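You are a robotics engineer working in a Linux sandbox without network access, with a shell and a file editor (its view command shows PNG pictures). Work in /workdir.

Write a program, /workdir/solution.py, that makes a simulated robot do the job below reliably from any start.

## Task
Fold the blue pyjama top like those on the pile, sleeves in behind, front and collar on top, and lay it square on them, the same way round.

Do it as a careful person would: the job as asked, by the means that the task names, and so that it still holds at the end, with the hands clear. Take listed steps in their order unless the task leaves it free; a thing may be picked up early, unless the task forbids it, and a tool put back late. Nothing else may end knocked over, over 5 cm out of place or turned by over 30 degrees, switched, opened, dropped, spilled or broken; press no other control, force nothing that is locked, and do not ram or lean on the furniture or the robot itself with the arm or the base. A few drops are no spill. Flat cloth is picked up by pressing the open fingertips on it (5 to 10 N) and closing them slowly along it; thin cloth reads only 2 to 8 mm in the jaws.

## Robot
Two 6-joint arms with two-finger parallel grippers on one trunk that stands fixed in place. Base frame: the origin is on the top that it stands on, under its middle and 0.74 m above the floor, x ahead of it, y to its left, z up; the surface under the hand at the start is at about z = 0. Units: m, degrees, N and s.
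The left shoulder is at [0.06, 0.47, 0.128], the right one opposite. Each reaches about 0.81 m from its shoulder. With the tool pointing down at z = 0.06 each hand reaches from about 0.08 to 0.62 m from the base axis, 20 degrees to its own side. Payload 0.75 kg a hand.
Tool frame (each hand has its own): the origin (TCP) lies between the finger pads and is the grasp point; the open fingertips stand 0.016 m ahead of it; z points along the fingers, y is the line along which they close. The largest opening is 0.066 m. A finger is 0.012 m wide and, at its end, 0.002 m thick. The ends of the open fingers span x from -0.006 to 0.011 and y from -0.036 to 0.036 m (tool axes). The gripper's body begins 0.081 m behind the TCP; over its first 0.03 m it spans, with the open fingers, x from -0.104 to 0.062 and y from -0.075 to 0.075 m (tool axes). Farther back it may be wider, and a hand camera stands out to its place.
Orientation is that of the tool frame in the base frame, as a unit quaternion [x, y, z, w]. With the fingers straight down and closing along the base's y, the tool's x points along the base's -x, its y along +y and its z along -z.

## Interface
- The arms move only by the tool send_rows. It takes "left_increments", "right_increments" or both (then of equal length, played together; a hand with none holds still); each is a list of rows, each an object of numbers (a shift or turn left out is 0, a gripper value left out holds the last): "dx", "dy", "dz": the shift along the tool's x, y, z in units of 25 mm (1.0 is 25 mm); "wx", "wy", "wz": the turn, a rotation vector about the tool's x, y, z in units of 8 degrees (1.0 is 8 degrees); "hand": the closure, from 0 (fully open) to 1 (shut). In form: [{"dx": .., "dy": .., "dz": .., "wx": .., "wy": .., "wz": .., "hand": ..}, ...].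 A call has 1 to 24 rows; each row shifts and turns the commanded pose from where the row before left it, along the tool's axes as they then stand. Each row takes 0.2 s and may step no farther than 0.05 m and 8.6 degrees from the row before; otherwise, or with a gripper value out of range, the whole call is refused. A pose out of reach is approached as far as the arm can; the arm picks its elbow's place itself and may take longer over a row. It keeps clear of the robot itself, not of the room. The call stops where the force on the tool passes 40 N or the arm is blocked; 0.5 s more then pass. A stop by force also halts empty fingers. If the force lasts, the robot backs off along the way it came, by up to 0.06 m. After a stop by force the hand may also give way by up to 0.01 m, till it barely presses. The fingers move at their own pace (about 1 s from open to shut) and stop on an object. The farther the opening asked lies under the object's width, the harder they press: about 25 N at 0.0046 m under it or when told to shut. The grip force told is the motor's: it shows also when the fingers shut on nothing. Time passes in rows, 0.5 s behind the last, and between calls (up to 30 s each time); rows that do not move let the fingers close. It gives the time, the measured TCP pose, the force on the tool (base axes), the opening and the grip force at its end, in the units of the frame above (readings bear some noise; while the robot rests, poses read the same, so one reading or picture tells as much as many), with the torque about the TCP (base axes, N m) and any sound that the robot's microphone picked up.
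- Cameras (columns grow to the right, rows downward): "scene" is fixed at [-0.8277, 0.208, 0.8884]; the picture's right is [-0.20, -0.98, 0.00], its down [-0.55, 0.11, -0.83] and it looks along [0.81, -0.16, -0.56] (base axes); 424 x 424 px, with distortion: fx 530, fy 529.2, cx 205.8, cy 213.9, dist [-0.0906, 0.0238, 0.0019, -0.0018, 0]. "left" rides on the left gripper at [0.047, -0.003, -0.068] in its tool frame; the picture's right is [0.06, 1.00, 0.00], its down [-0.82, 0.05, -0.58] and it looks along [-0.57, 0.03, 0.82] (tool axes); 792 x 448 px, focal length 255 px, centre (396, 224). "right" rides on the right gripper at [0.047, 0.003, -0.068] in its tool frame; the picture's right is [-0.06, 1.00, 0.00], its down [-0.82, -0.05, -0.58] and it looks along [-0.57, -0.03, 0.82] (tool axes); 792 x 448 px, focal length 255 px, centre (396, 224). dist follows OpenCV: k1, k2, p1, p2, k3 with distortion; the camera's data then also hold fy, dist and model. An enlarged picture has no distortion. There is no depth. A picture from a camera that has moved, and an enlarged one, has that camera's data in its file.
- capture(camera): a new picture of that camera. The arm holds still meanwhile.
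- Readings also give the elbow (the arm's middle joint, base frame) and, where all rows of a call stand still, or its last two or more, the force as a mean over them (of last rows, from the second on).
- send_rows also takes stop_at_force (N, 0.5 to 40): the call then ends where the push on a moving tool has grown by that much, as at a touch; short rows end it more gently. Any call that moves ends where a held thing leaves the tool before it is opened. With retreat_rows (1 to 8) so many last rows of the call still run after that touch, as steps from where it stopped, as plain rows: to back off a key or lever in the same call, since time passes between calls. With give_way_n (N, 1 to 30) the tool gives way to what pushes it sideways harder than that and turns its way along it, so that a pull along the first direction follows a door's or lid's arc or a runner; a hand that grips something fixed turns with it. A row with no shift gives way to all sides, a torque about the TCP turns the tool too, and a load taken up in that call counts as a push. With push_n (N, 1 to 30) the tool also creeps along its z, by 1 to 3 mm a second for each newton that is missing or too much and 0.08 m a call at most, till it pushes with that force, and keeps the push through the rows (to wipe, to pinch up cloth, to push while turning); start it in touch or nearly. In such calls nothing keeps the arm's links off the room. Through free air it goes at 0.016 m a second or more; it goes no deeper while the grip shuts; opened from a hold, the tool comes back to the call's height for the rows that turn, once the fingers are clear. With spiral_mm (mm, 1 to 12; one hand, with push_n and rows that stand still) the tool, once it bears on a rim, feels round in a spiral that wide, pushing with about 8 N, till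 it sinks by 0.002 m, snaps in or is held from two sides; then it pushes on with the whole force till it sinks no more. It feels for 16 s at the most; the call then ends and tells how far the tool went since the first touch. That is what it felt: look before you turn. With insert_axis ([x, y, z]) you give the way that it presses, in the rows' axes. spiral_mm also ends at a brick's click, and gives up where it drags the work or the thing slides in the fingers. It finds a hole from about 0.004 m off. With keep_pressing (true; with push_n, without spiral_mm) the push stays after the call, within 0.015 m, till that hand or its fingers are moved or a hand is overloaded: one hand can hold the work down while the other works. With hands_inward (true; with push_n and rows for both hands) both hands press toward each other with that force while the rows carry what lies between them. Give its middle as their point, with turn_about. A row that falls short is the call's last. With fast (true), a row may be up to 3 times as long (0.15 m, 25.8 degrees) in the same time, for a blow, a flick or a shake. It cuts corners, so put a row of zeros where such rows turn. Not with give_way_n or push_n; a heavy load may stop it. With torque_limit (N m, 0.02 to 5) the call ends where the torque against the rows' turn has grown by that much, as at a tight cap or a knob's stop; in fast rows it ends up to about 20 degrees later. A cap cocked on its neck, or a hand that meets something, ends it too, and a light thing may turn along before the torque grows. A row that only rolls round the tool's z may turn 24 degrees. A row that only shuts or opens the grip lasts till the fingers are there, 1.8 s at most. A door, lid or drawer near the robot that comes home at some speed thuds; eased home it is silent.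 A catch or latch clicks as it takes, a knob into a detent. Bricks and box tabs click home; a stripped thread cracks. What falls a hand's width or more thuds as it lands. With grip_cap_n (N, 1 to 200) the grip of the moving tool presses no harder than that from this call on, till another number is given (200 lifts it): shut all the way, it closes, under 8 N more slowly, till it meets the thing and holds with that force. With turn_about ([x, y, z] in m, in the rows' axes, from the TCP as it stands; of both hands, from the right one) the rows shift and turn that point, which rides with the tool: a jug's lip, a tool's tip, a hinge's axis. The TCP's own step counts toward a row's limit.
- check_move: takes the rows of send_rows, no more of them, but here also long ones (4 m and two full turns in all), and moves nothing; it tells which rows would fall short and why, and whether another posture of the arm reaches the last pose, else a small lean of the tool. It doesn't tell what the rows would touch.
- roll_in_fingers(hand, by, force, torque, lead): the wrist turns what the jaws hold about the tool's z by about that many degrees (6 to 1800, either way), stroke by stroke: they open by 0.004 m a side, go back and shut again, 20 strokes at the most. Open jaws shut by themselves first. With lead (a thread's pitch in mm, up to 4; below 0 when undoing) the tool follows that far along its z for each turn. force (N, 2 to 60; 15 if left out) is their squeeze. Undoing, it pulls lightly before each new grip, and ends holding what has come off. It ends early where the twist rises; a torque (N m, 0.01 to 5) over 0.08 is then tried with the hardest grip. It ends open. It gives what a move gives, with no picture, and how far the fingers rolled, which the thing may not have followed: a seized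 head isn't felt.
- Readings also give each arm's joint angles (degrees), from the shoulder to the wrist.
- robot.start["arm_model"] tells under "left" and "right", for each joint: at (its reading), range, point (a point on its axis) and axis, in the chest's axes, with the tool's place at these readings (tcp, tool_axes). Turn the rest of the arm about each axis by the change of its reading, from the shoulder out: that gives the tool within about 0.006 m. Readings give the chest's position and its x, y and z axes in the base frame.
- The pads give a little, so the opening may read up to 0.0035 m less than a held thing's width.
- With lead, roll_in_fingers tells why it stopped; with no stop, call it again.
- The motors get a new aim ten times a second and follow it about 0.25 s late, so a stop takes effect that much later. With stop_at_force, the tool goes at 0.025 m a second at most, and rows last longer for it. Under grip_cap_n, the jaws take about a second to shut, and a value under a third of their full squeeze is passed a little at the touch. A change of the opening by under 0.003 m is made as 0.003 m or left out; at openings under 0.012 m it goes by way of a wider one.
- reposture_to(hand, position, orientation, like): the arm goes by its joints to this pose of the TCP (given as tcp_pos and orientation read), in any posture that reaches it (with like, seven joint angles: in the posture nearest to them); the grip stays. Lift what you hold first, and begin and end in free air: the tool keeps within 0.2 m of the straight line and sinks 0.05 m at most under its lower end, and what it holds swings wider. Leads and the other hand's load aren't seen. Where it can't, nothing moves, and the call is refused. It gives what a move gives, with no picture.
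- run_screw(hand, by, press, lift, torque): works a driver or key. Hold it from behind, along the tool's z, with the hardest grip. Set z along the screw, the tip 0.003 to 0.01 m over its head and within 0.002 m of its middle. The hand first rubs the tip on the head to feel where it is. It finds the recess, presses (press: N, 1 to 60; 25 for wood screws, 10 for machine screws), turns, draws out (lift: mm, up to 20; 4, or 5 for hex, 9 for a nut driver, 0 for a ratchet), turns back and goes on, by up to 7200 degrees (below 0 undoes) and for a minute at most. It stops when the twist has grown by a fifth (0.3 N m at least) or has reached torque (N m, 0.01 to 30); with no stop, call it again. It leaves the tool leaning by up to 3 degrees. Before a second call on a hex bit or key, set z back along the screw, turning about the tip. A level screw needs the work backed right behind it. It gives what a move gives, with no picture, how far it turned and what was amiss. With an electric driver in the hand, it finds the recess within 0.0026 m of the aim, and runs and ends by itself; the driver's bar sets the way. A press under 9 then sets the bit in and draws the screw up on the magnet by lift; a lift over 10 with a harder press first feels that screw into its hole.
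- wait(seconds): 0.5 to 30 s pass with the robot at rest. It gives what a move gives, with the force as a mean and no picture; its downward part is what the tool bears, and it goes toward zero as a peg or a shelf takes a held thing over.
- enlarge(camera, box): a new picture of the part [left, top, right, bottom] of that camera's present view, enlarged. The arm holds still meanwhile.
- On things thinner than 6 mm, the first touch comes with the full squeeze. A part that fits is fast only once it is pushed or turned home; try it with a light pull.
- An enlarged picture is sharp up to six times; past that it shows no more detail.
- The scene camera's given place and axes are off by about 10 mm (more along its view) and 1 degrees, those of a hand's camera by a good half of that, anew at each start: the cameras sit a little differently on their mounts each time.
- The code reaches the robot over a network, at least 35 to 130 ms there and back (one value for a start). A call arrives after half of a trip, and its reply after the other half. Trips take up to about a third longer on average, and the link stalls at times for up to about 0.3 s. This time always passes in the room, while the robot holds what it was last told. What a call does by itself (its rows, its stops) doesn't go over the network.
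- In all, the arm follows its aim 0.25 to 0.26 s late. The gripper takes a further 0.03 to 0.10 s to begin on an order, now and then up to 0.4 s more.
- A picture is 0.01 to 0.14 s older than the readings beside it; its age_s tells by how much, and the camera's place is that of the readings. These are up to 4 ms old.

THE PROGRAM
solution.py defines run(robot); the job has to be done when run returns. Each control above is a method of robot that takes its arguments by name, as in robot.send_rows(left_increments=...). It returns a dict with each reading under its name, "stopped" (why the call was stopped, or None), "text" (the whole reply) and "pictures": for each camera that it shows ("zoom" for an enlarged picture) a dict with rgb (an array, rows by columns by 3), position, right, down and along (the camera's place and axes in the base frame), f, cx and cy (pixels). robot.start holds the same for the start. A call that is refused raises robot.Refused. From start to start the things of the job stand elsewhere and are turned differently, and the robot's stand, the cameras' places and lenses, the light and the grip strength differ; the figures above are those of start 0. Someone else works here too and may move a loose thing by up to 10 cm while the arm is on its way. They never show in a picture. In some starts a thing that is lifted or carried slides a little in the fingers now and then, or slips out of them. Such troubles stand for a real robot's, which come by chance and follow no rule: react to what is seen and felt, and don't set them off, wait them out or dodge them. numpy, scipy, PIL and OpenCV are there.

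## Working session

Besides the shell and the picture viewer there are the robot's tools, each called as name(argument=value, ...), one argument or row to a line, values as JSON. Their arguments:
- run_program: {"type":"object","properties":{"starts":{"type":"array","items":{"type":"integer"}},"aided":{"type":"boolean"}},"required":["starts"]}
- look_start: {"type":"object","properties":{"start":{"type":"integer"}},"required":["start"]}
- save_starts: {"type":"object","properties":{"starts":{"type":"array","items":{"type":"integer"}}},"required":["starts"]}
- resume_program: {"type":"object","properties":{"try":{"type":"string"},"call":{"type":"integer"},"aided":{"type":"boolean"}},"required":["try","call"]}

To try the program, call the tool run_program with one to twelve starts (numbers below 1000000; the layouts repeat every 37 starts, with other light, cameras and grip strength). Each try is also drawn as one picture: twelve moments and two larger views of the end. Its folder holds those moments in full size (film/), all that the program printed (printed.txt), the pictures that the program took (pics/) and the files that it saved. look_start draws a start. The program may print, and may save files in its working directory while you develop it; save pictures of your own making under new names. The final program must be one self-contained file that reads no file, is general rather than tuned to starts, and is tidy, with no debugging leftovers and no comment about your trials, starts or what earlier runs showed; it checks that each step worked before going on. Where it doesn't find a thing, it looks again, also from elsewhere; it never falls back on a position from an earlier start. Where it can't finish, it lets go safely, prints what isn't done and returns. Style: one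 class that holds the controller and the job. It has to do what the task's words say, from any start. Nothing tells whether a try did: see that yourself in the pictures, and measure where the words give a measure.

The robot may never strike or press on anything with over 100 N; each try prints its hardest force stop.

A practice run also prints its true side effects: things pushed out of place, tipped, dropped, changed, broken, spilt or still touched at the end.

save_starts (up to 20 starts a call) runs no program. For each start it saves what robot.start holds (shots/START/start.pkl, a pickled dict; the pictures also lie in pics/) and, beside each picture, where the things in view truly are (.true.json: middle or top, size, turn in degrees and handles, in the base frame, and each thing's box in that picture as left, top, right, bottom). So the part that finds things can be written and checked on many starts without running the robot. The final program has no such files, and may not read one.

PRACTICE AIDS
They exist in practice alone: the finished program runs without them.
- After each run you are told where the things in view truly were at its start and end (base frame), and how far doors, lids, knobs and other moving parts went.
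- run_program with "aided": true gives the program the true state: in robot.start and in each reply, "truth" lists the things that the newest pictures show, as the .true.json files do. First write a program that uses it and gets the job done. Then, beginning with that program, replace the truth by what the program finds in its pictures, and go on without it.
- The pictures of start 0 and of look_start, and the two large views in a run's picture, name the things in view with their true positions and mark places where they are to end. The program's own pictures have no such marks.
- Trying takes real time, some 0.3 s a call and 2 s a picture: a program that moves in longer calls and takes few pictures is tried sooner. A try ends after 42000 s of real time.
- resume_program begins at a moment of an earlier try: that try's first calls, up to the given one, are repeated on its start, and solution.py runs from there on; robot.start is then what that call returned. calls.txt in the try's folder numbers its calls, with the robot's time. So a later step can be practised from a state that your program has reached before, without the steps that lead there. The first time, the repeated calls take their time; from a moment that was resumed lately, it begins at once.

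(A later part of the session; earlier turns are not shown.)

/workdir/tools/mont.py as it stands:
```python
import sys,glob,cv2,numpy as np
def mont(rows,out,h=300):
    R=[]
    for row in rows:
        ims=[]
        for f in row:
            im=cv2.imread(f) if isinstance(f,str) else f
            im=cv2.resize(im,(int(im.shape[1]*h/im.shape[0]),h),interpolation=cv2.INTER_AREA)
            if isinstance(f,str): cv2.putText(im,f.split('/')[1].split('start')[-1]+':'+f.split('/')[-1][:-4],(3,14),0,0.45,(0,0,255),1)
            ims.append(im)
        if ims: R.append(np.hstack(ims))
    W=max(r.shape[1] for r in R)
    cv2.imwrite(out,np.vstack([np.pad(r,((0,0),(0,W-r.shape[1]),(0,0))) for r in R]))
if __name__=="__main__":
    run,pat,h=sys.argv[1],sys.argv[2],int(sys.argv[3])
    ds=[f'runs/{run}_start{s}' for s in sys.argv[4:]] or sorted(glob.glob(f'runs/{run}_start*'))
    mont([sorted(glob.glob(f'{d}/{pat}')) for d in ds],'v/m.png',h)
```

```bash
cd /workdir && cat src/dev.py src/e16.py src/e20.py; cat tools/t12.py; cat tools/pk.py
```

```text
import time, pickle, traceback
np.set_printoptions(precision=3, suppress=True, linewidth=220)
_print = print
LOG = None
def print(*a, **k):
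    global LOG
    if __name__ == "sol":
        return _print(*a, **k)
    LOG = LOG or open("log.txt", "w")
    _print(*a, **k, file=LOG); LOG.flush()
KNOWN = ("t:", "left_", "right_", "chest", "left joints", "right joints")
class Spy:
    def __init__(s, robot):
        s.r = robot; s.start = robot.start; s.Refused = robot.Refused; s.n = 0; s.T = {}; s.t0 = time.time(); s.t = 0; s.note(robot.start)
    def note(s, out):
        for t in out.get("truth") or []: s.T[t["name"].replace("folded ", "").split()[0]] = t
    def __getattr__(s, name):
        def call(**kw):
            out = getattr(s.r, name)(**kw); s.n += 1
            s.t = out.get("t", s.t); s.note(out)
            extra = [l for l in out["text"].split("\n") if not l.startswith(KNOWN) and l != "taken" and not l.startswith("stops so far")]
            if extra and name not in ("check_move", "enlarge"): print(f"   #{s.n} {name} {[k for k in kw if 'incr' not in k]}:", " | ".join(extra)[:400])
            return out
        return call
class DevFolder(Folder):
    tag = "top"
    def __init__(s, robot):
        s.resumed = robot.start["t"] > 1
        if not s.resumed:
            return super().__init__(Spy(robot))
        import glob
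        s.robot, s.state, s.push_table = Spy(robot), robot.start, None
        f = sorted(glob.glob(f"/workdir/runs/*_start{s.number()}/k*_{robot.start['t']:.1f}.pkl"))[-1]; print("resumed", f)
        k = pickle.load(open(f, "rb")); s.__dict__.update(k); s.robot.n = k["n"]; s.robot.T = {**k.get("T", {}), **s.robot.T}; s.state = k.get("state") or s.state
        s.brightest = {h: v.astype("f4") / 100 for h, v in s.brightest.items()}; s.mosaic = s.mosaic.astype("f4") / 180
    def blue(s): return s.robot.T.get("blue")
    def true_pile(s, name="pink"):
        t = s.robot.T.get(name); return np.r_[t["centre"][:2], t["yaw"]] if t else np.zeros(3)
    def show(s, tag):
        print(f"[{tag}] #{s.robot.n} t={s.robot.t} wall={time.time()-s.robot.t0:.0f}", *[f"| {h[0]} {s.pose(h)[0]} e{((s.pose(h)[0]-s.aim(h)[0])*1000).round()} F{s.state[h+'_force']} g{s.gap(h)*1000:.1f}" for h in SIDES])
    def tell(s):
        b = s.blue()
        if b: print("      truth", b["own_corners"], b["neck"], b["top_z"], b["corners"])
    def scene(s, tag, c=(0.3, 0, 0.1), rad=0.45):
        p = s.robot.start["pictures"]["scene"]
        v = np.array(c) - p["position"]; z = v @ p["along"]
        u, w = p["cx"] + p["f"] * (v @ p["right"]) / z, p["cy"] + p["f"] * (v @ p["down"]) / z; r = min(p["f"] * rad / z, 212)
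        u, w = np.clip([u, w], r, 424 - r)
        im = s.robot.enlarge(camera="scene", box=[int(b) for b in (u - r, w - r, u + r, w + r)])["pictures"]["zoom"]["rgb"]
        s.save(tag, im); s.show(tag); s.tell()
    def number(s):
        import os
        return int(os.getcwd().split("start")[-1]) if "start" in os.getcwd() else s.fake_number
    def draw(s, tag, mosaic, marks=(), mask=None):
        im = np.ascontiguousarray(np.clip(mosaic * 220, 0, 255).astype(np.uint8))
        cv2.imwrite(f"m{s.robot.n:03d}_{tag}.png", np.clip(mosaic * 180, 0, 255).astype(np.uint8)[..., ::-1])
        if mask is not None: cv2.drawContours(im, cv2.findContours(mask.astype("u1"), 0, 1)[0], -1, (255, 140, 0), 1)
        b = s.blue(); pt = lambda p: tuple(int(round(c)) for c in to_cell(np.array(p)))
        for k, p in enumerate(b["own_corners"] + [b["neck"]] if b else []): cv2.circle(im, pt(p), 2, (255, 0, 0) if k < 2 else (255, 255, 0), -1)
        for p in marks: cv2.circle(im, pt(p), 3, (0, 255, 0), 1)
        im[::50, ::50] = 0
        s.save(tag, im.transpose(1, 0, 2)[::-1, ::-1][30:390, 50:650])
    def survey(s, centre):
        m = super().survey(np.array(centre[:2], float)); s.draw(s.tag, m, mask=s.cloth); s.show(s.tag); s.tell(); s.mosaic = m; s.keep(); return m
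    def calibrate(s):
        super().calibrate(); s.show("cal"); print("misses", s.fit_errors().round(2), "pile", s.pile, "true", s.true_pile(), "home", s.pile_home, [len(a) for a in s.sights])
    def find_top(s):
        s.tag = "heap"; super().find_top()
    def spread(s, toward):
        super().spread(toward); s.tag = "L"
    def align(s, top):
        super().align(top); s.tag = "A"
    def see_top(s, toward):
        top = super().see_top(toward); print("TOP", {k: np.round(v, 3).tolist() for k, v in top.items()} if top else None); return top
    def spot_pile(s):
        super().spot_pile(); print("spot", s.pile, s.true_pile())
    def slide_pile(s, goal, near):
        r = super().slide_pile(goal, near); print("SLID", r, "goal", goal, "seen", s.pile, "true", s.true_pile()); return r
    def fold_onto_pile(s, top):
        r = super().fold_onto_pile(top); print("FOLD", r)
        if r: s.tag = "folded"; s.keep(); s.finish()
        return r
    def outline(s):
        c = super().outline(); s.show("outline"); s.keep()
        im = s.rectified(s.last_view, 0.062, s.pile)
        m = np.zeros((170, 170), "u1"); ij = np.rint(c / 0.002 * [1, -1] + 85).astype(int).clip(0, 169); m[ij[:, 1], ij[:, 0]] = 1
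        cv2.drawContours(im, [2 * k for k in cv2.findContours(closed(m, 1).astype("u1"), 0, 1)[0]], -1, (255, 255, 0), 1); s.save("out", im)
        if len(c): print("   sides", [tuple(int(round(1000 * v)) for v in side_profile(c, k)) for k in range(4)], "pile", s.true_pile(), "seen", s.pile)
        return c
    def look(s, hand, box=None):
        v = super().look(hand, box); s.robot.view = v; return v
    last_view = property(lambda s: s.robot.view)
    def tuck(s, *a):
        print("TUCK", np.array(a)); super().tuck(*a); s.show("tucked")
    def feel_along(s, hand, way, axes):
        move = s.move; L = []
        def logged(*a, **k):
            r = move(*a, **k); p, R = s.pose(hand); t = p + TIP * R[:, 2]; L.append((*s.inpile([t])[0], round(1000 * (p[2] - touching(p[:2], R)[0][2])))); return r
        s.move = logged; super().feel_along(hand, way, axes); del s.move; print("      tips", L, "lean", np.degrees(np.arccos(-axes[2, 2])).round())
    def push(s, *plan):
        h = super().push(*plan); print("push", np.array(plan), h, "expect", s.pile); return h
    def locate_pile(s, hand):
        super().locate_pile(hand); print(f"   t={s.robot.t} seen", s.pile, "pink", s.true_pile(), "green", s.true_pile("green"))
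    def play(s, paths, grip=None, **options):
        P = {h: [np.array(a) for a in zip(s.aim(h), *paths.get(h, []))] for h in SIDES}
        sep = separation(P["left"], P["right"]).min(); cl = min(clearance(h, *P[h]).min() for h in paths)
        if not (sep > 0.008 and cl > 0.002): print(f"   !! #{s.robot.n + 1} separation {sep:.3f} clearance {cl:.3f}")
        return super().play(paths, grip, **options)
    def keep(s):
        k = {a: b for a, b in s.__dict__.items() if a not in ("robot", "push_table", "resumed") and not callable(b)}
        k.update(brightest={h: (s.brightest[h] * 100).clip(0, 255).astype("u1") for h in SIDES}, mosaic=(s.mosaic * 180).clip(0, 255).astype("u1"), n=s.robot.n, T=s.robot.T, state={a: b for a, b in s.state.items() if a != "pictures"})
        pickle.dump(k, open(f"k{s.robot.n:03d}_{s.robot.t:.1f}.pkl", "wb"))
    def save(s, tag, im):
        cv2.imwrite(f"s{s.robot.n:03d}_{tag}.jpg", np.ascontiguousarray(im[..., ::-1]))
def run(robot):
    f = DevFolder(robot)
    try:
        experiment(f)
    except Exception:
        print(traceback.format_exc()); _print(traceback.format_exc()[-300:])
def _stretch(s, y):
    r = Folder.stretch(s, y); s.show(f"stretch {r}"); s.tell(); return r
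def _pinch(s, *a, **k):
    r = Folder.pinch(s, *a, **k); s.show(f"pinch {r}"); return r
def _press(s, hands, closure, force):
    Folder.press(s, hands, closure, force); print(f"      press #{s.robot.n}", round((1 - closure[0]) * 66), {h: round(s.gap(h) * 1000, 1) for h in hands})
def _inpile(s, pts):
    p = s.true_pile(); return ((np.array(pts)[:, :2] - p[:2]) @ rot(2, p[2])[:2, :2] * 1000).round().astype(int).tolist()
def _both(s, tag):
    s.scene(tag, at(s.pile, {"z0": 0.3, "z1": 0.2}.get(tag, 0.13)), {"z0": 0.36, "z1": 0.26}.get(tag, 0.2)); b = s.blue()
    print("      in pile: hands", s.inpile([s.pose(h)[0] for h in SIDES]), "cuffs/shoulders/neck", s.inpile(b["own_corners"] + [b["neck"]]), "z", [round(1000 * c[2]) for c in b["own_corners"] + [b["neck"]]])
def _lay(s, pleats):
    s.state = s.robot.wait(seconds=1.0); s.both("z0")
    for k, part in enumerate(pleats):
        s.move(*part, step=0.022); s.both(f"z{k + 1}")
def _zoom(s, h, rad=0.15):
    v = s.look(h); px = project(v, at(s.pile[:2] + rad * 1.1 * direction(np.arange(0, 360, 30)), 0.06))[0]
    return s.look(h, s.box_around(px, 0))
def _finish(s, sides=True):
    h = SIDES[s.side < 0]
    s.settle_at({h: s.overhead(h, at(s.pile, 0.07), 0.42), OTHER[h]: s.aside(OTHER[h])}); v = s.zoom(h); ims = [s.rectified(v)]; views = [v]
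    for h, k in ((h, -1), (OTHER[h], 1)) if sides else ():
        d = direction(s.pile[2] + 90) * k
        try: pose = s.nearest(h, at(s.pile[:2] + 0.25 * d, 0.085), tool(heading(-d), 10))
        except GiveUp: continue
        s.settle_at({h: s.nearest(h, pose[0] + 0.12 * UP, pose[1]), OTHER[h]: s.aside(OTHER[h])}); s.move({h: pose}); v = s.look(h)
        px = project(v, np.vstack([at(s.pile[:2] + 0.16 * direction(s.pile[2] + np.arange(45, 360, 90)), z) for z in (0.02, 0.1)]))[0]
        v = s.look(h, s.box_around(px, 0)); views.append(v); s.move(s.lifted([h], 0.12))
        g = np.stack(np.meshgrid(np.arange(-260, 260), -np.arange(-170, 170)), -1) * 0.00058; c = at(s.pile[:2], 0.055); fw = unit(c - v["origin"]); rt = unit(np.cross(fw, UP))
        px = project(v, c + g[..., :1] * rt + g[..., 1:] * np.cross(rt, fw))[0].astype("f4")
        ims.append((cv2.remap(v["rgb"].astype("f4") / v["white"], px, None, cv2.INTER_LINEAR) * 220).clip(0, 255).astype("u1"))
    s.travel({h: s.aside(h) for h in SIDES}); s.save("end", np.hstack(ims)); pickle.dump((views, s.pile, s.true_pile(), s.blue()), open(f"v{s.robot.n:03d}.pkl", "wb"))
    b = s.blue()
    if b: print("RESULT corners", s.inpile(b["corners"]), "own", s.inpile(b["own_corners"] + [b["neck"]]), "centre", s.inpile([b["centre"]]), b["centre"][2], "top", b["top_z"], "open", b["lies_open"], "pile", s.true_pile(), s.true_pile("green"))
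def _rectified(s, v, z=0.07, p=None):
    p = s.true_pile() if p is None else p; g = np.stack(np.meshgrid(np.arange(-170, 170), -np.arange(-170, 170)), -1) * 0.001
    px = project(v, at(g @ rot(2, p[2])[:2, :2].T + s.pile[:2], z))[0].astype("f4")
    im = np.ascontiguousarray((cv2.remap(cv2.GaussianBlur(v["rgb"].astype("f4"), (0, 0), 0.7) / v["white"], px, None, cv2.INTER_LINEAR) * 220).clip(0, 255).astype("u1"))
    cv2.rectangle(im, (68, 68), (272, 272), (255, 0, 0), 1); return im
def _carrying(s, holds, before):
    try: r = Folder.carrying(s, holds, before)
    except GiveUp: print("!! carry", holds); raise
    def ang(h):
        z = rot(2, -holds[h][1]) @ r[h][1][:, 2]; return f"lean {np.degrees(np.arcsin(z[0])):3.0f}/{holds[h][2]:3.0f} cant {angle_of(-z[2], z[1]):3.0f}"
    print("      carry", *[f"{h[0]} {holds[h][0]} {ang(h)} q {inverse(h, *r[h]).round()}" for h in SIDES])
    return r
for _n in "stretch pinch press inpile both lay zoom finish rectified carrying".split(): setattr(DevFolder, _n, globals()["_" + _n])
def varied(tilt, on, skew):
    hang = [(a, o, z, tilt, 0.0) for a, o, z, t, k in HANG]
    return dict(HANG=hang, PLEATS=[[(0.01, 0.1, 0.515, tilt, 0.0), (0.09, 0.09, 0.415, tilt, 0.0)],
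          [(-0.04, on[0], 0.29, tilt, skew / 3), (-0.132, on[1], 0.215, tilt, skew)],
          [(-0.1, 0.7 * on[1], 0.205, tilt, 0.8 * skew), (-0.022, 0.3 * on[1], 0.175, 0.6 * tilt, 0.4 * skew)], PLEATS[3]])
VARS = [dict(), varied(0.01, (0.03, 0.012), -0.025), varied(0.03, (0.06, 0.04), 0.0)]
STARTS = [233, 247, 225, 232, 238, 245, 226, 227, 255, 223, 231, 235]
PLAN = {n: VARS[k % 3] for k, n in enumerate(STARTS)}
def experiment(f):
    V = PLAN.get(f.number(), {}); globals().update(V); print(V); f.tag = "heap"
    try:
        print("NEAT", f.fold())
    except GiveUp:
        print(traceback.format_exc()); f.let_go()
    print("BACK", f.put_pile_back()); f.finish()
def tilted(t):
    return dict(PLEATS=[[(a, o, z, tilt * t / 0.012, k) for a, o, z, tilt, k in st] for st in PLEATS])
VARS = [tilted(0.0), tilted(0.012), tilted(0.026)]
STARTS = [226, 223, 227, 231, 255, 263, 232, 225, 238, 269, 240, 246]
PLAN = {n: {**VARS[k % 3], **(dict(NECK_OPENINGS=(0.036, 0.038, 0.04)) if k % 2 == 0 else {})} for k, n in enumerate(STARTS)}
def experiment(f):
    V = PLAN.get(f.number(), {}); globals().update(V); print(V); f.tag = "heap"
    n = []; tuck = DevFolder.tuck
    DevFolder.tuck = lambda s, *a: (n.append(1), tuck(s, *a))
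    print("NEAT", f.fold())
    if n: f.finish()
"""Dry run of spread, align, fold and tuck for reach. env V verbose, VAR variant index"""
import sys,os,time; sys.path.insert(0,'/workdir/tools')
from fake import *; from tr import truth
import cv2; from sol import *
os.makedirs('/tmp/w',exist_ok=True); os.chdir('/tmp/w'); rnd=np.random.default_rng(int(os.environ.get('SEED',1)))
if os.environ.get('VAR'): sol.__dict__.update(sol.VARS[int(os.environ['VAR'])])
for k in [int(a) for a in sys.argv[1:]] or range(37):
    r=Fake(k); f=sol.DevFolder(r); L=[]; sol.print=lambda *a,**k:L.append(' '.join(map(str,a))); T=truth(k); f.scene=f.both=f.keep=lambda *a:None; f.save=lambda *a:None; f.white={h:np.full(3,200,"f4") for h in SIDES}
    f.side=1 if T['pink']['centre'][1]>0 else -1; f.edge=min(.56,{5:.37,33:.362,22:.42,4:.416}.get(k,.5)) if f.side>0 else .56
    f.pile=np.r_[T['pink']['centre'][:2],T['pink']['yaw']]
    m=np.zeros(sol.MAP_SHAPE,'u1'); c=np.array(T['blue']['own_corners'])[:2,:2]; cv2.line(m,*[tuple(to_cell(p).astype(int).tolist()) for p in c],1,15); f.cloth=m>0
    f.travel({h:f.home(h) for h in sol.SIDES}); y=-.115*f.side; toward=-f.side*(-1 if os.environ.get('FLIP') else 1); stage='survey'; t0=time.time()
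    try:
        for centre in (np.array([.3,-.08*f.side]),MAP[f.cloth].mean(0).clip([.2,-.2],[.3,.2]),np.array([.3,y])):
            for inner in SIDES: f.settle_at({h:f.overlook(h,centre+np.array([0,SIGN[h]*(.08 if h==inner else .31)])) for h in SIDES})
        stage='spread'
        f.spread(toward); f.pile=f.stand()+rnd.uniform(-1,1,3)*[.02,.02,10]; x=(0.25 if toward>0 else min(.41,f.edge-.0)); stage='align'
        a=(0 if toward>0 else 180)+rnd.uniform(-5,5); top=dict(origin=np.array([x+rnd.uniform(-.02,.02),y-f.side*rnd.uniform(.035,.06)]),axes=rot(2,a)[:2,:2],length=.232,star=.06)
        f.travel({h:f.home(h) for h in sol.SIDES}); f.align(top); stage='fold'
        top['origin']=top['origin']+.032*top['axes'][:,0]; top["length"]=.2; top["star"]=.088
        f.travel({h:f.home(h) for h in sol.SIDES}); f.fold_onto_pile(top); stage='look'; h=SIDES[f.side<0]; o=f.overhead(h,at(f.pile,.07),.42)
        for sd in range(4):
            for pl in (-.07,.07):
                f.settle_at({h:o,OTHER[h]:f.aside(OTHER[h])})
                try: f.tuck(sd,pl,.125,.1)
                except sol.GiveUp as e: L.append(f'!! tuck {sd} {pl}')
        if hasattr(sol,'pat'): sol.pat(f)
        stage='ok'
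    except sol.GiveUp as e: stage+=repr(e)
    if os.environ.get("V"): print(*L,sep="\n")
    print(k,f.side,stage,f.pile,'t',round(r.st['t']),'cpu',round(time.time()-t0),[l for l in L if '!!' in l][:5],sorted(r.warn)[:1])
"""pk.py RUN tags height out starts... : tag or tag#k (k-th) or tag* (all)."""
import sys,glob; sys.path.insert(0,'/workdir/tools')
from mont import mont
import cv2
def pick(run,s,tags,crop=(90,510,30,330)):
    out=[]
    for t in tags:
        every=t.endswith('*'); t,_,k=t.rstrip('*').partition('#')
        fs=sorted(glob.glob(f'/workdir/runs/{run}_start{s}/s*_{t}.jpg'))
        for f in (fs if every else fs[int(k or 0):][:1]):
            im=cv2.imread(f)
            if im.shape[1]==600: im=im[crop[2]:crop[3], crop[0]:crop[1]].copy()
            k=im.shape[0]/360
            cv2.putText(im,f"{s} {f.split('/')[-1][1:-4]}",(3,int(18*k)),0,0.6*k,(0,0,255),1+int(k>1.5))
            out.append((f,im))
    return [im for f,im in sorted(out,key=lambda a:a[0])]
def sheet(ims,out,h,W=1900):
    rows=[[]]; w=0
    for im in ims:
        if im is None: rows.append([]); w=0; continue
        iw=im.shape[1]*h/im.shape[0]
        if w+iw>W: rows.append([]); w=0
        rows[-1].append(im); w+=iw
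    mont(rows,f'/workdir/v/{out}.png',h)
if __name__=="__main__":
    run,tags,h,out=sys.argv[1],sys.argv[2].split(','),int(sys.argv[3]),sys.argv[4]
    sheet(sum([pick(run,s,tags)+([None] if len(tags)>2 else []) for s in sys.argv[5:]],[]),out,h)
```

```bash
cd /workdir && python3 tools/pk.py 027 'z0,z1,z2,z3,z4,end#0' 250 a 226 223 269 246 && grep -h -E "RESULT|NEAT|sides" runs/027_start{226,223,227,231,255,263,232,225,238,269,246}/log.txt | cut -c1-220
```

```text
RESULT corners [[-82, -91], [93, -99], [104, 91], [-91, 105]] own [[-65, -49], [14, -57], [61, 54], [-45, 77], [9, 97]] centre [[-3, -16]] 0.068 top 0.098 open 0.22 pile [  0.261   0.204 180.   ] [  0.273   0.203 176.   
   sides [(56, 106, 99), (42, 113, 98), (-8, 101, 99), (6, 105, 92)] pile [  0.261   0.204 180.   ] seen [   0.257    0.211 -179.871]
   sides [(56, 106, 99), (42, 113, 98), (-8, 101, 99), (-20, 96, 87)] pile [  0.261   0.204 180.   ] seen [   0.257    0.211 -179.871]
NEAT True
RESULT corners [[-91, 105], [-83, -91], [92, -100], [104, 91]] own [[-65, -49], [14, -56], [61, 54], [-45, 77], [9, 97]] centre [[-3, -15]] 0.068 top 0.099 open 0.22 pile [  0.261   0.204 180.   ] [  0.273   0.203 176.  
RESULT corners [[-111, 87], [-80, -100], [103, -101], [100, 92]] own [[-35, -66], [13, -59], [46, 21], [-67, 51], [0, 66]] centre [[-3, -29]] 0.065 top 0.102 open 0.24 pile [   0.261    0.213 -175.   ] [   0.271    0.223
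   sides [(-58, 109, 97), (-80, 101, 92), (-34, 109, 101), (-20, 133, 106)] pile [   0.261    0.213 -175.   ] seen [   0.258    0.219 -174.208]
   sides [(-50, 109, 99), (-80, 109, 100), (-48, 108, 97), (-18, 128, 98)] pile [   0.261    0.205 -175.   ] seen [   0.258    0.219 -174.208]
   sides [(-50, 110, 101), (-84, 115, 106), (-48, 106, 96), (-16, 124, 92)] pile [   0.26     0.199 -175.   ] seen [   0.258    0.219 -174.208]
   sides [(-42, 111, 102), (-80, 121, 112), (-56, 106, 94), (-18, 120, 87)] pile [   0.26     0.192 -175.   ] seen [   0.258    0.219 -174.208]
   sides [(-34, 111, 102), (-80, 125, 118), (-64, 105, 94), (-22, 118, 81)] pile [   0.26     0.188 -176.   ] seen [   0.258    0.219 -174.208]
NEAT False
RESULT corners [[-111, 89], [-39, -143], [101, -100], [100, 92]] own [[-35, -66], [12, -58], [46, 22], [-67, 53], [-1, 68]] centre [[-3, -28]] 0.065 top 0.101 open 0.24 pile [   0.26     0.188 -176.   ] [   0.271    0.21
RESULT corners [[-112, 74], [-84, -115], [96, -101], [102, 89]] own [[-48, -34], [17, -69], [67, 48], [-97, 46], [2, 81]] centre [[-3, -31]] 0.066 top 0.097 open 0.24 pile [   0.236    0.185 -176.   ] [   0.247    0.192 
   sides [(-4, 108, 105), (-78, 97, 88), (-14, 115, 110), (-36, 111, 97)] pile [   0.236    0.185 -176.   ] seen [   0.24     0.196 -174.566]
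   sides [(-2, 108, 105), (-74, 97, 88), (-14, 116, 109), (-82, 107, 94)] pile [   0.236    0.185 -176.   ] seen [   0.24     0.196 -174.566]
   sides [(-2, 109, 105), (-70, 95, 88), (-10, 115, 109), (-10, 97, 94)] pile [   0.236    0.185 -176.   ] seen [   0.24     0.196 -174.566]
NEAT True
RESULT corners [[-112, 74], [-87, -97], [96, -100], [102, 89]] own [[-48, -33], [18, -68], [67, 48], [-97, 46], [2, 81]] centre [[-3, -30]] 0.067 top 0.098 open 0.24 pile [   0.236    0.185 -176.   ] [   0.247    0.192 -
RESULT corners [[-71, -109], [93, -93], [84, 102], [-98, 82]] own [[-57, -31], [37, -52], [52, 48], [-45, 71], [2, 89]] centre [[1, -23]] 0.066 top 0.092 open 0.22 pile [  0.257   0.197 172.   ] [  0.269   0.19  169.   ]
   sides [(32, 101, 96), (-56, 100, 94), (-50, 99, 93), (-44, 113, 104)] pile [  0.257   0.197 172.   ] seen [  0.259   0.203 173.741]
   sides [(42, 103, 96), (-62, 103, 98), (-48, 96, 91), (-2, 106, 98)] pile [  0.255   0.192 171.   ] seen [  0.259   0.203 173.741]
   sides [(40, 103, 96), (-66, 104, 98), (-46, 96, 91), (-32, 103, 96)] pile [  0.255   0.192 171.   ] seen [  0.259   0.203 173.741]
NEAT True
RESULT corners [[-71, -108], [92, -94], [83, 101], [-99, 82]] own [[-58, -31], [36, -52], [52, 47], [-46, 71], [2, 89]] centre [[2, -23]] 0.066 top 0.093 open 0.21 pile [  0.255   0.192 171.   ] [  0.269   0.189 169.   ]
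RESULT corners [[-103, 101], [-73, -92], [101, -100], [106, 98]] own [[-23, 14], [49, -63], [58, 48], [-73, 75], [14, 89]] centre [[4, -15]] 0.066 top 0.094 open 0.24 pile [   0.229    0.188 -175.   ] [   0.241    0.199 
   sides [(40, 110, 107), (76, 107, 99), (-64, 107, 95), (-28, 115, 92)] pile [   0.229    0.188 -175.   ] seen [   0.223    0.191 -174.435]
   sides [(46, 110, 107), (76, 107, 99), (-64, 107, 95), (-20, 111, 93)] pile [   0.229    0.188 -175.   ] seen [   0.223    0.191 -174.435]
   sides [(38, 111, 107), (76, 107, 99), (-66, 107, 94), (-22, 111, 92)] pile [   0.229    0.188 -175.   ] seen [   0.223    0.191 -174.435]
   sides [(46, 110, 107), (70, 106, 99), (-68, 107, 95), (-24, 115, 92)] pile [   0.229    0.188 -175.   ] seen [   0.223    0.191 -174.435]
   sides [(46, 110, 107), (76, 107, 99), (-64, 107, 95), (-20, 111, 92)] pile [   0.229    0.188 -175.   ] seen [   0.223    0.191 -174.435]
NEAT False
RESULT corners [[-103, 101], [-73, -92], [100, -100], [106, 98]] own [[-23, 14], [49, -63], [58, 48], [-73, 75], [14, 89]] centre [[4, -15]] 0.066 top 0.094 open 0.24 pile [   0.229    0.188 -175.   ] [   0.241    0.199 
RESULT corners [[-108, 68], [-80, -113], [106, -96], [91, 96]] own [[-53, -44], [27, -6], [48, 35], [-66, 52], [5, 88]] centre [[-1, -26]] 0.067 top 0.093 open 0.23 pile [   0.258    0.189 -177.   ] [   0.272    0.196 -1
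   sides [(-50, 110, 102), (-68, 102, 91), (-22, 108, 104), (-56, 115, 94)] pile [   0.258    0.189 -177.   ] seen [   0.254    0.195 -175.972]
   sides [(-52, 110, 102), (-68, 102, 91), (-8, 108, 105), (-54, 102, 93)] pile [   0.258    0.189 -177.   ] seen [   0.254    0.195 -175.972]
   sides [(-48, 110, 102), (-62, 103, 90), (-8, 108, 106), (-10, 95, 92)] pile [   0.258    0.189 -177.   ] seen [   0.254    0.195 -175.972]
NEAT True
RESULT corners [[-108, 69], [-97, -85], [106, -96], [91, 96]] own [[-53, -43], [27, -5], [48, 35], [-66, 53], [5, 89]] centre [[-2, -24]] 0.068 top 0.096 open 0.23 pile [   0.258    0.189 -177.   ] [   0.272    0.196 -18
RESULT corners [[-93, 97], [-64, -92], [102, -90], [101, 96]] own [[-16, 7], [52, -68], [65, 55], [-44, 85], [10, 97]] centre [[11, -13]] 0.067 top 0.093 open 0.21 pile [ 0.271 -0.225  3.   ] [ 0.26  -0.228 -1.   ]
   sides [(46, 113, 105), (38, 110, 98), (-80, 96, 74), (-20, 104, 93)] pile [ 0.271 -0.225  3.   ] seen [ 0.265 -0.228  2.721]
   sides [(50, 113, 105), (36, 110, 97), (-76, 96, 74), (32, 95, 92)] pile [ 0.271 -0.225  3.   ] seen [ 0.265 -0.228  2.721]
NEAT False
RESULT corners [[-93, 97], [-54, -98], [101, -91], [101, 96]] own [[-16, 7], [52, -68], [65, 55], [-44, 85], [10, 97]] centre [[11, -12]] 0.067 top 0.093 open 0.21 pile [ 0.271 -0.225  3.   ] [ 0.26  -0.228 -1.   ]
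RESULT corners [[-86, 96], [-67, -87], [98, -90], [96, 91]] own [[-6, 43], [49, -62], [66, 50], [-56, 47], [-6, 82]] centre [[6, -7]] 0.07 top 0.098 open 0.2 pile [ 0.266 -0.191  7.   ] [ 0.254 -0.201  2.   ]
   sides [(-48, 109, 102), (48, 105, 90), (-48, 94, 79), (-34, 94, 86)] pile [ 0.266 -0.191  7.   ] seen [ 0.264 -0.192  6.763]
NEAT True
RESULT corners [[-102, 71], [-45, -114], [101, -101], [99, 92]] own [[-44, 56], [40, -78], [65, 49], [-46, 72], [7, 94]] centre [[8, -14]] 0.067 top 0.101 open 0.22 pile [ 0.262 -0.205  1.   ] [ 0.25  -0.204 -3.   ]
   sides [(28, 116, 111), (38, 103, 90), (-62, 96, 72), (-36, 109, 93)] pile [ 0.262 -0.205  1.   ] seen [ 0.261 -0.21   1.115]
   sides [(-52, 117, 112), (38, 103, 91), (-62, 96, 72), (76, 99, 91)] pile [ 0.262 -0.205  1.   ] seen [ 0.261 -0.21   1.115]
NEAT False
RESULT corners [[-102, 71], [-65, -92], [101, -101], [99, 92]] own [[-44, 56], [40, -78], [64, 49], [-46, 72], [7, 94]] centre [[8, -13]] 0.067 top 0.101 open 0.21 pile [ 0.262 -0.205  1.   ] [ 0.25  -0.204 -3.   ]
RESULT corners [[-76, -99], [100, -92], [104, 89], [-94, 95]] own [[6, 32], [52, -47], [70, 50], [-51, 73], [10, 87]] centre [[10, -19]] 0.066 top 0.097 open 0.23 pile [ 0.275 -0.216 -9.   ] [  0.265  -0.207 -12.   ]
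   sides [(-54, 120, 115), (42, 102, 93), (-66, 99, 84), (16, 116, 103)] pile [ 0.275 -0.216 -9.   ] seen [ 0.271 -0.219 -9.57 ]
   sides [(-34, 118, 114), (48, 108, 100), (-74, 100, 84), (12, 109, 98)] pile [ 0.275 -0.21  -9.   ] seen [ 0.271 -0.219 -9.57 ]
   sides [(-38, 117, 113), (46, 110, 102), (-76, 100, 84), (22, 108, 96)] pile [ 0.275 -0.208 -9.   ] seen [ 0.271 -0.219 -9.57 ]
   sides [(-36, 119, 114), (46, 110, 101), (-76, 100, 84), (20, 109, 97)] pile [ 0.275 -0.208 -9.   ] seen [ 0.271 -0.219 -9.57 ]
   sides [(-34, 118, 113), (48, 110, 102), (-76, 100, 84), (20, 109, 97)] pile [ 0.275 -0.208 -9.   ] seen [ 0.271 -0.219 -9.57 ]
NEAT True
RESULT corners [[-78, -98], [99, -92], [105, 90], [-93, 97]] own [[7, 33], [52, -47], [70, 51], [-51, 73], [9, 89]] centre [[10, -18]] 0.066 top 0.097 open 0.23 pile [ 0.275 -0.208 -9.   ] [  0.265  -0.203 -12.   ]
RESULT corners [[-99, 57], [-49, -122], [119, -87], [90, 98]] own [[-36, -38], [54, -79], [57, 51], [-36, 52], [-2, 86]] centre [[13, -30]] 0.066 top 0.095 open 0.22 pile [ 0.26  -0.209  3.   ] [ 0.249 -0.213  0.   ]
   sides [(-78, 130, 109), (-46, 103, 85), (-56, 95, 75), (-26, 125, 110)] pile [ 0.26  -0.209  3.   ] seen [ 0.259 -0.21   4.027]
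   sides [(-76, 129, 109), (-46, 103, 85), (-56, 95, 74), (12, 115, 107)] pile [ 0.26  -0.209  3.   ] seen [ 0.259 -0.21   4.027]
   sides [(-72, 123, 108), (-46, 103, 85), (-56, 95, 75), (12, 115, 107)] pile [ 0.26  -0.209  3.   ] seen [ 0.259 -0.21   4.027]
NEAT False
RESULT corners [[-99, 57], [-45, -114], [101, -90], [90, 98]] own [[-37, -39], [52, -78], [57, 51], [-36, 52], [-1, 86]] centre [[13, -29]] 0.066 top 0.1 open 0.22 pile [ 0.26  -0.209  3.   ] [ 0.249 -0.213  0.   ]
```

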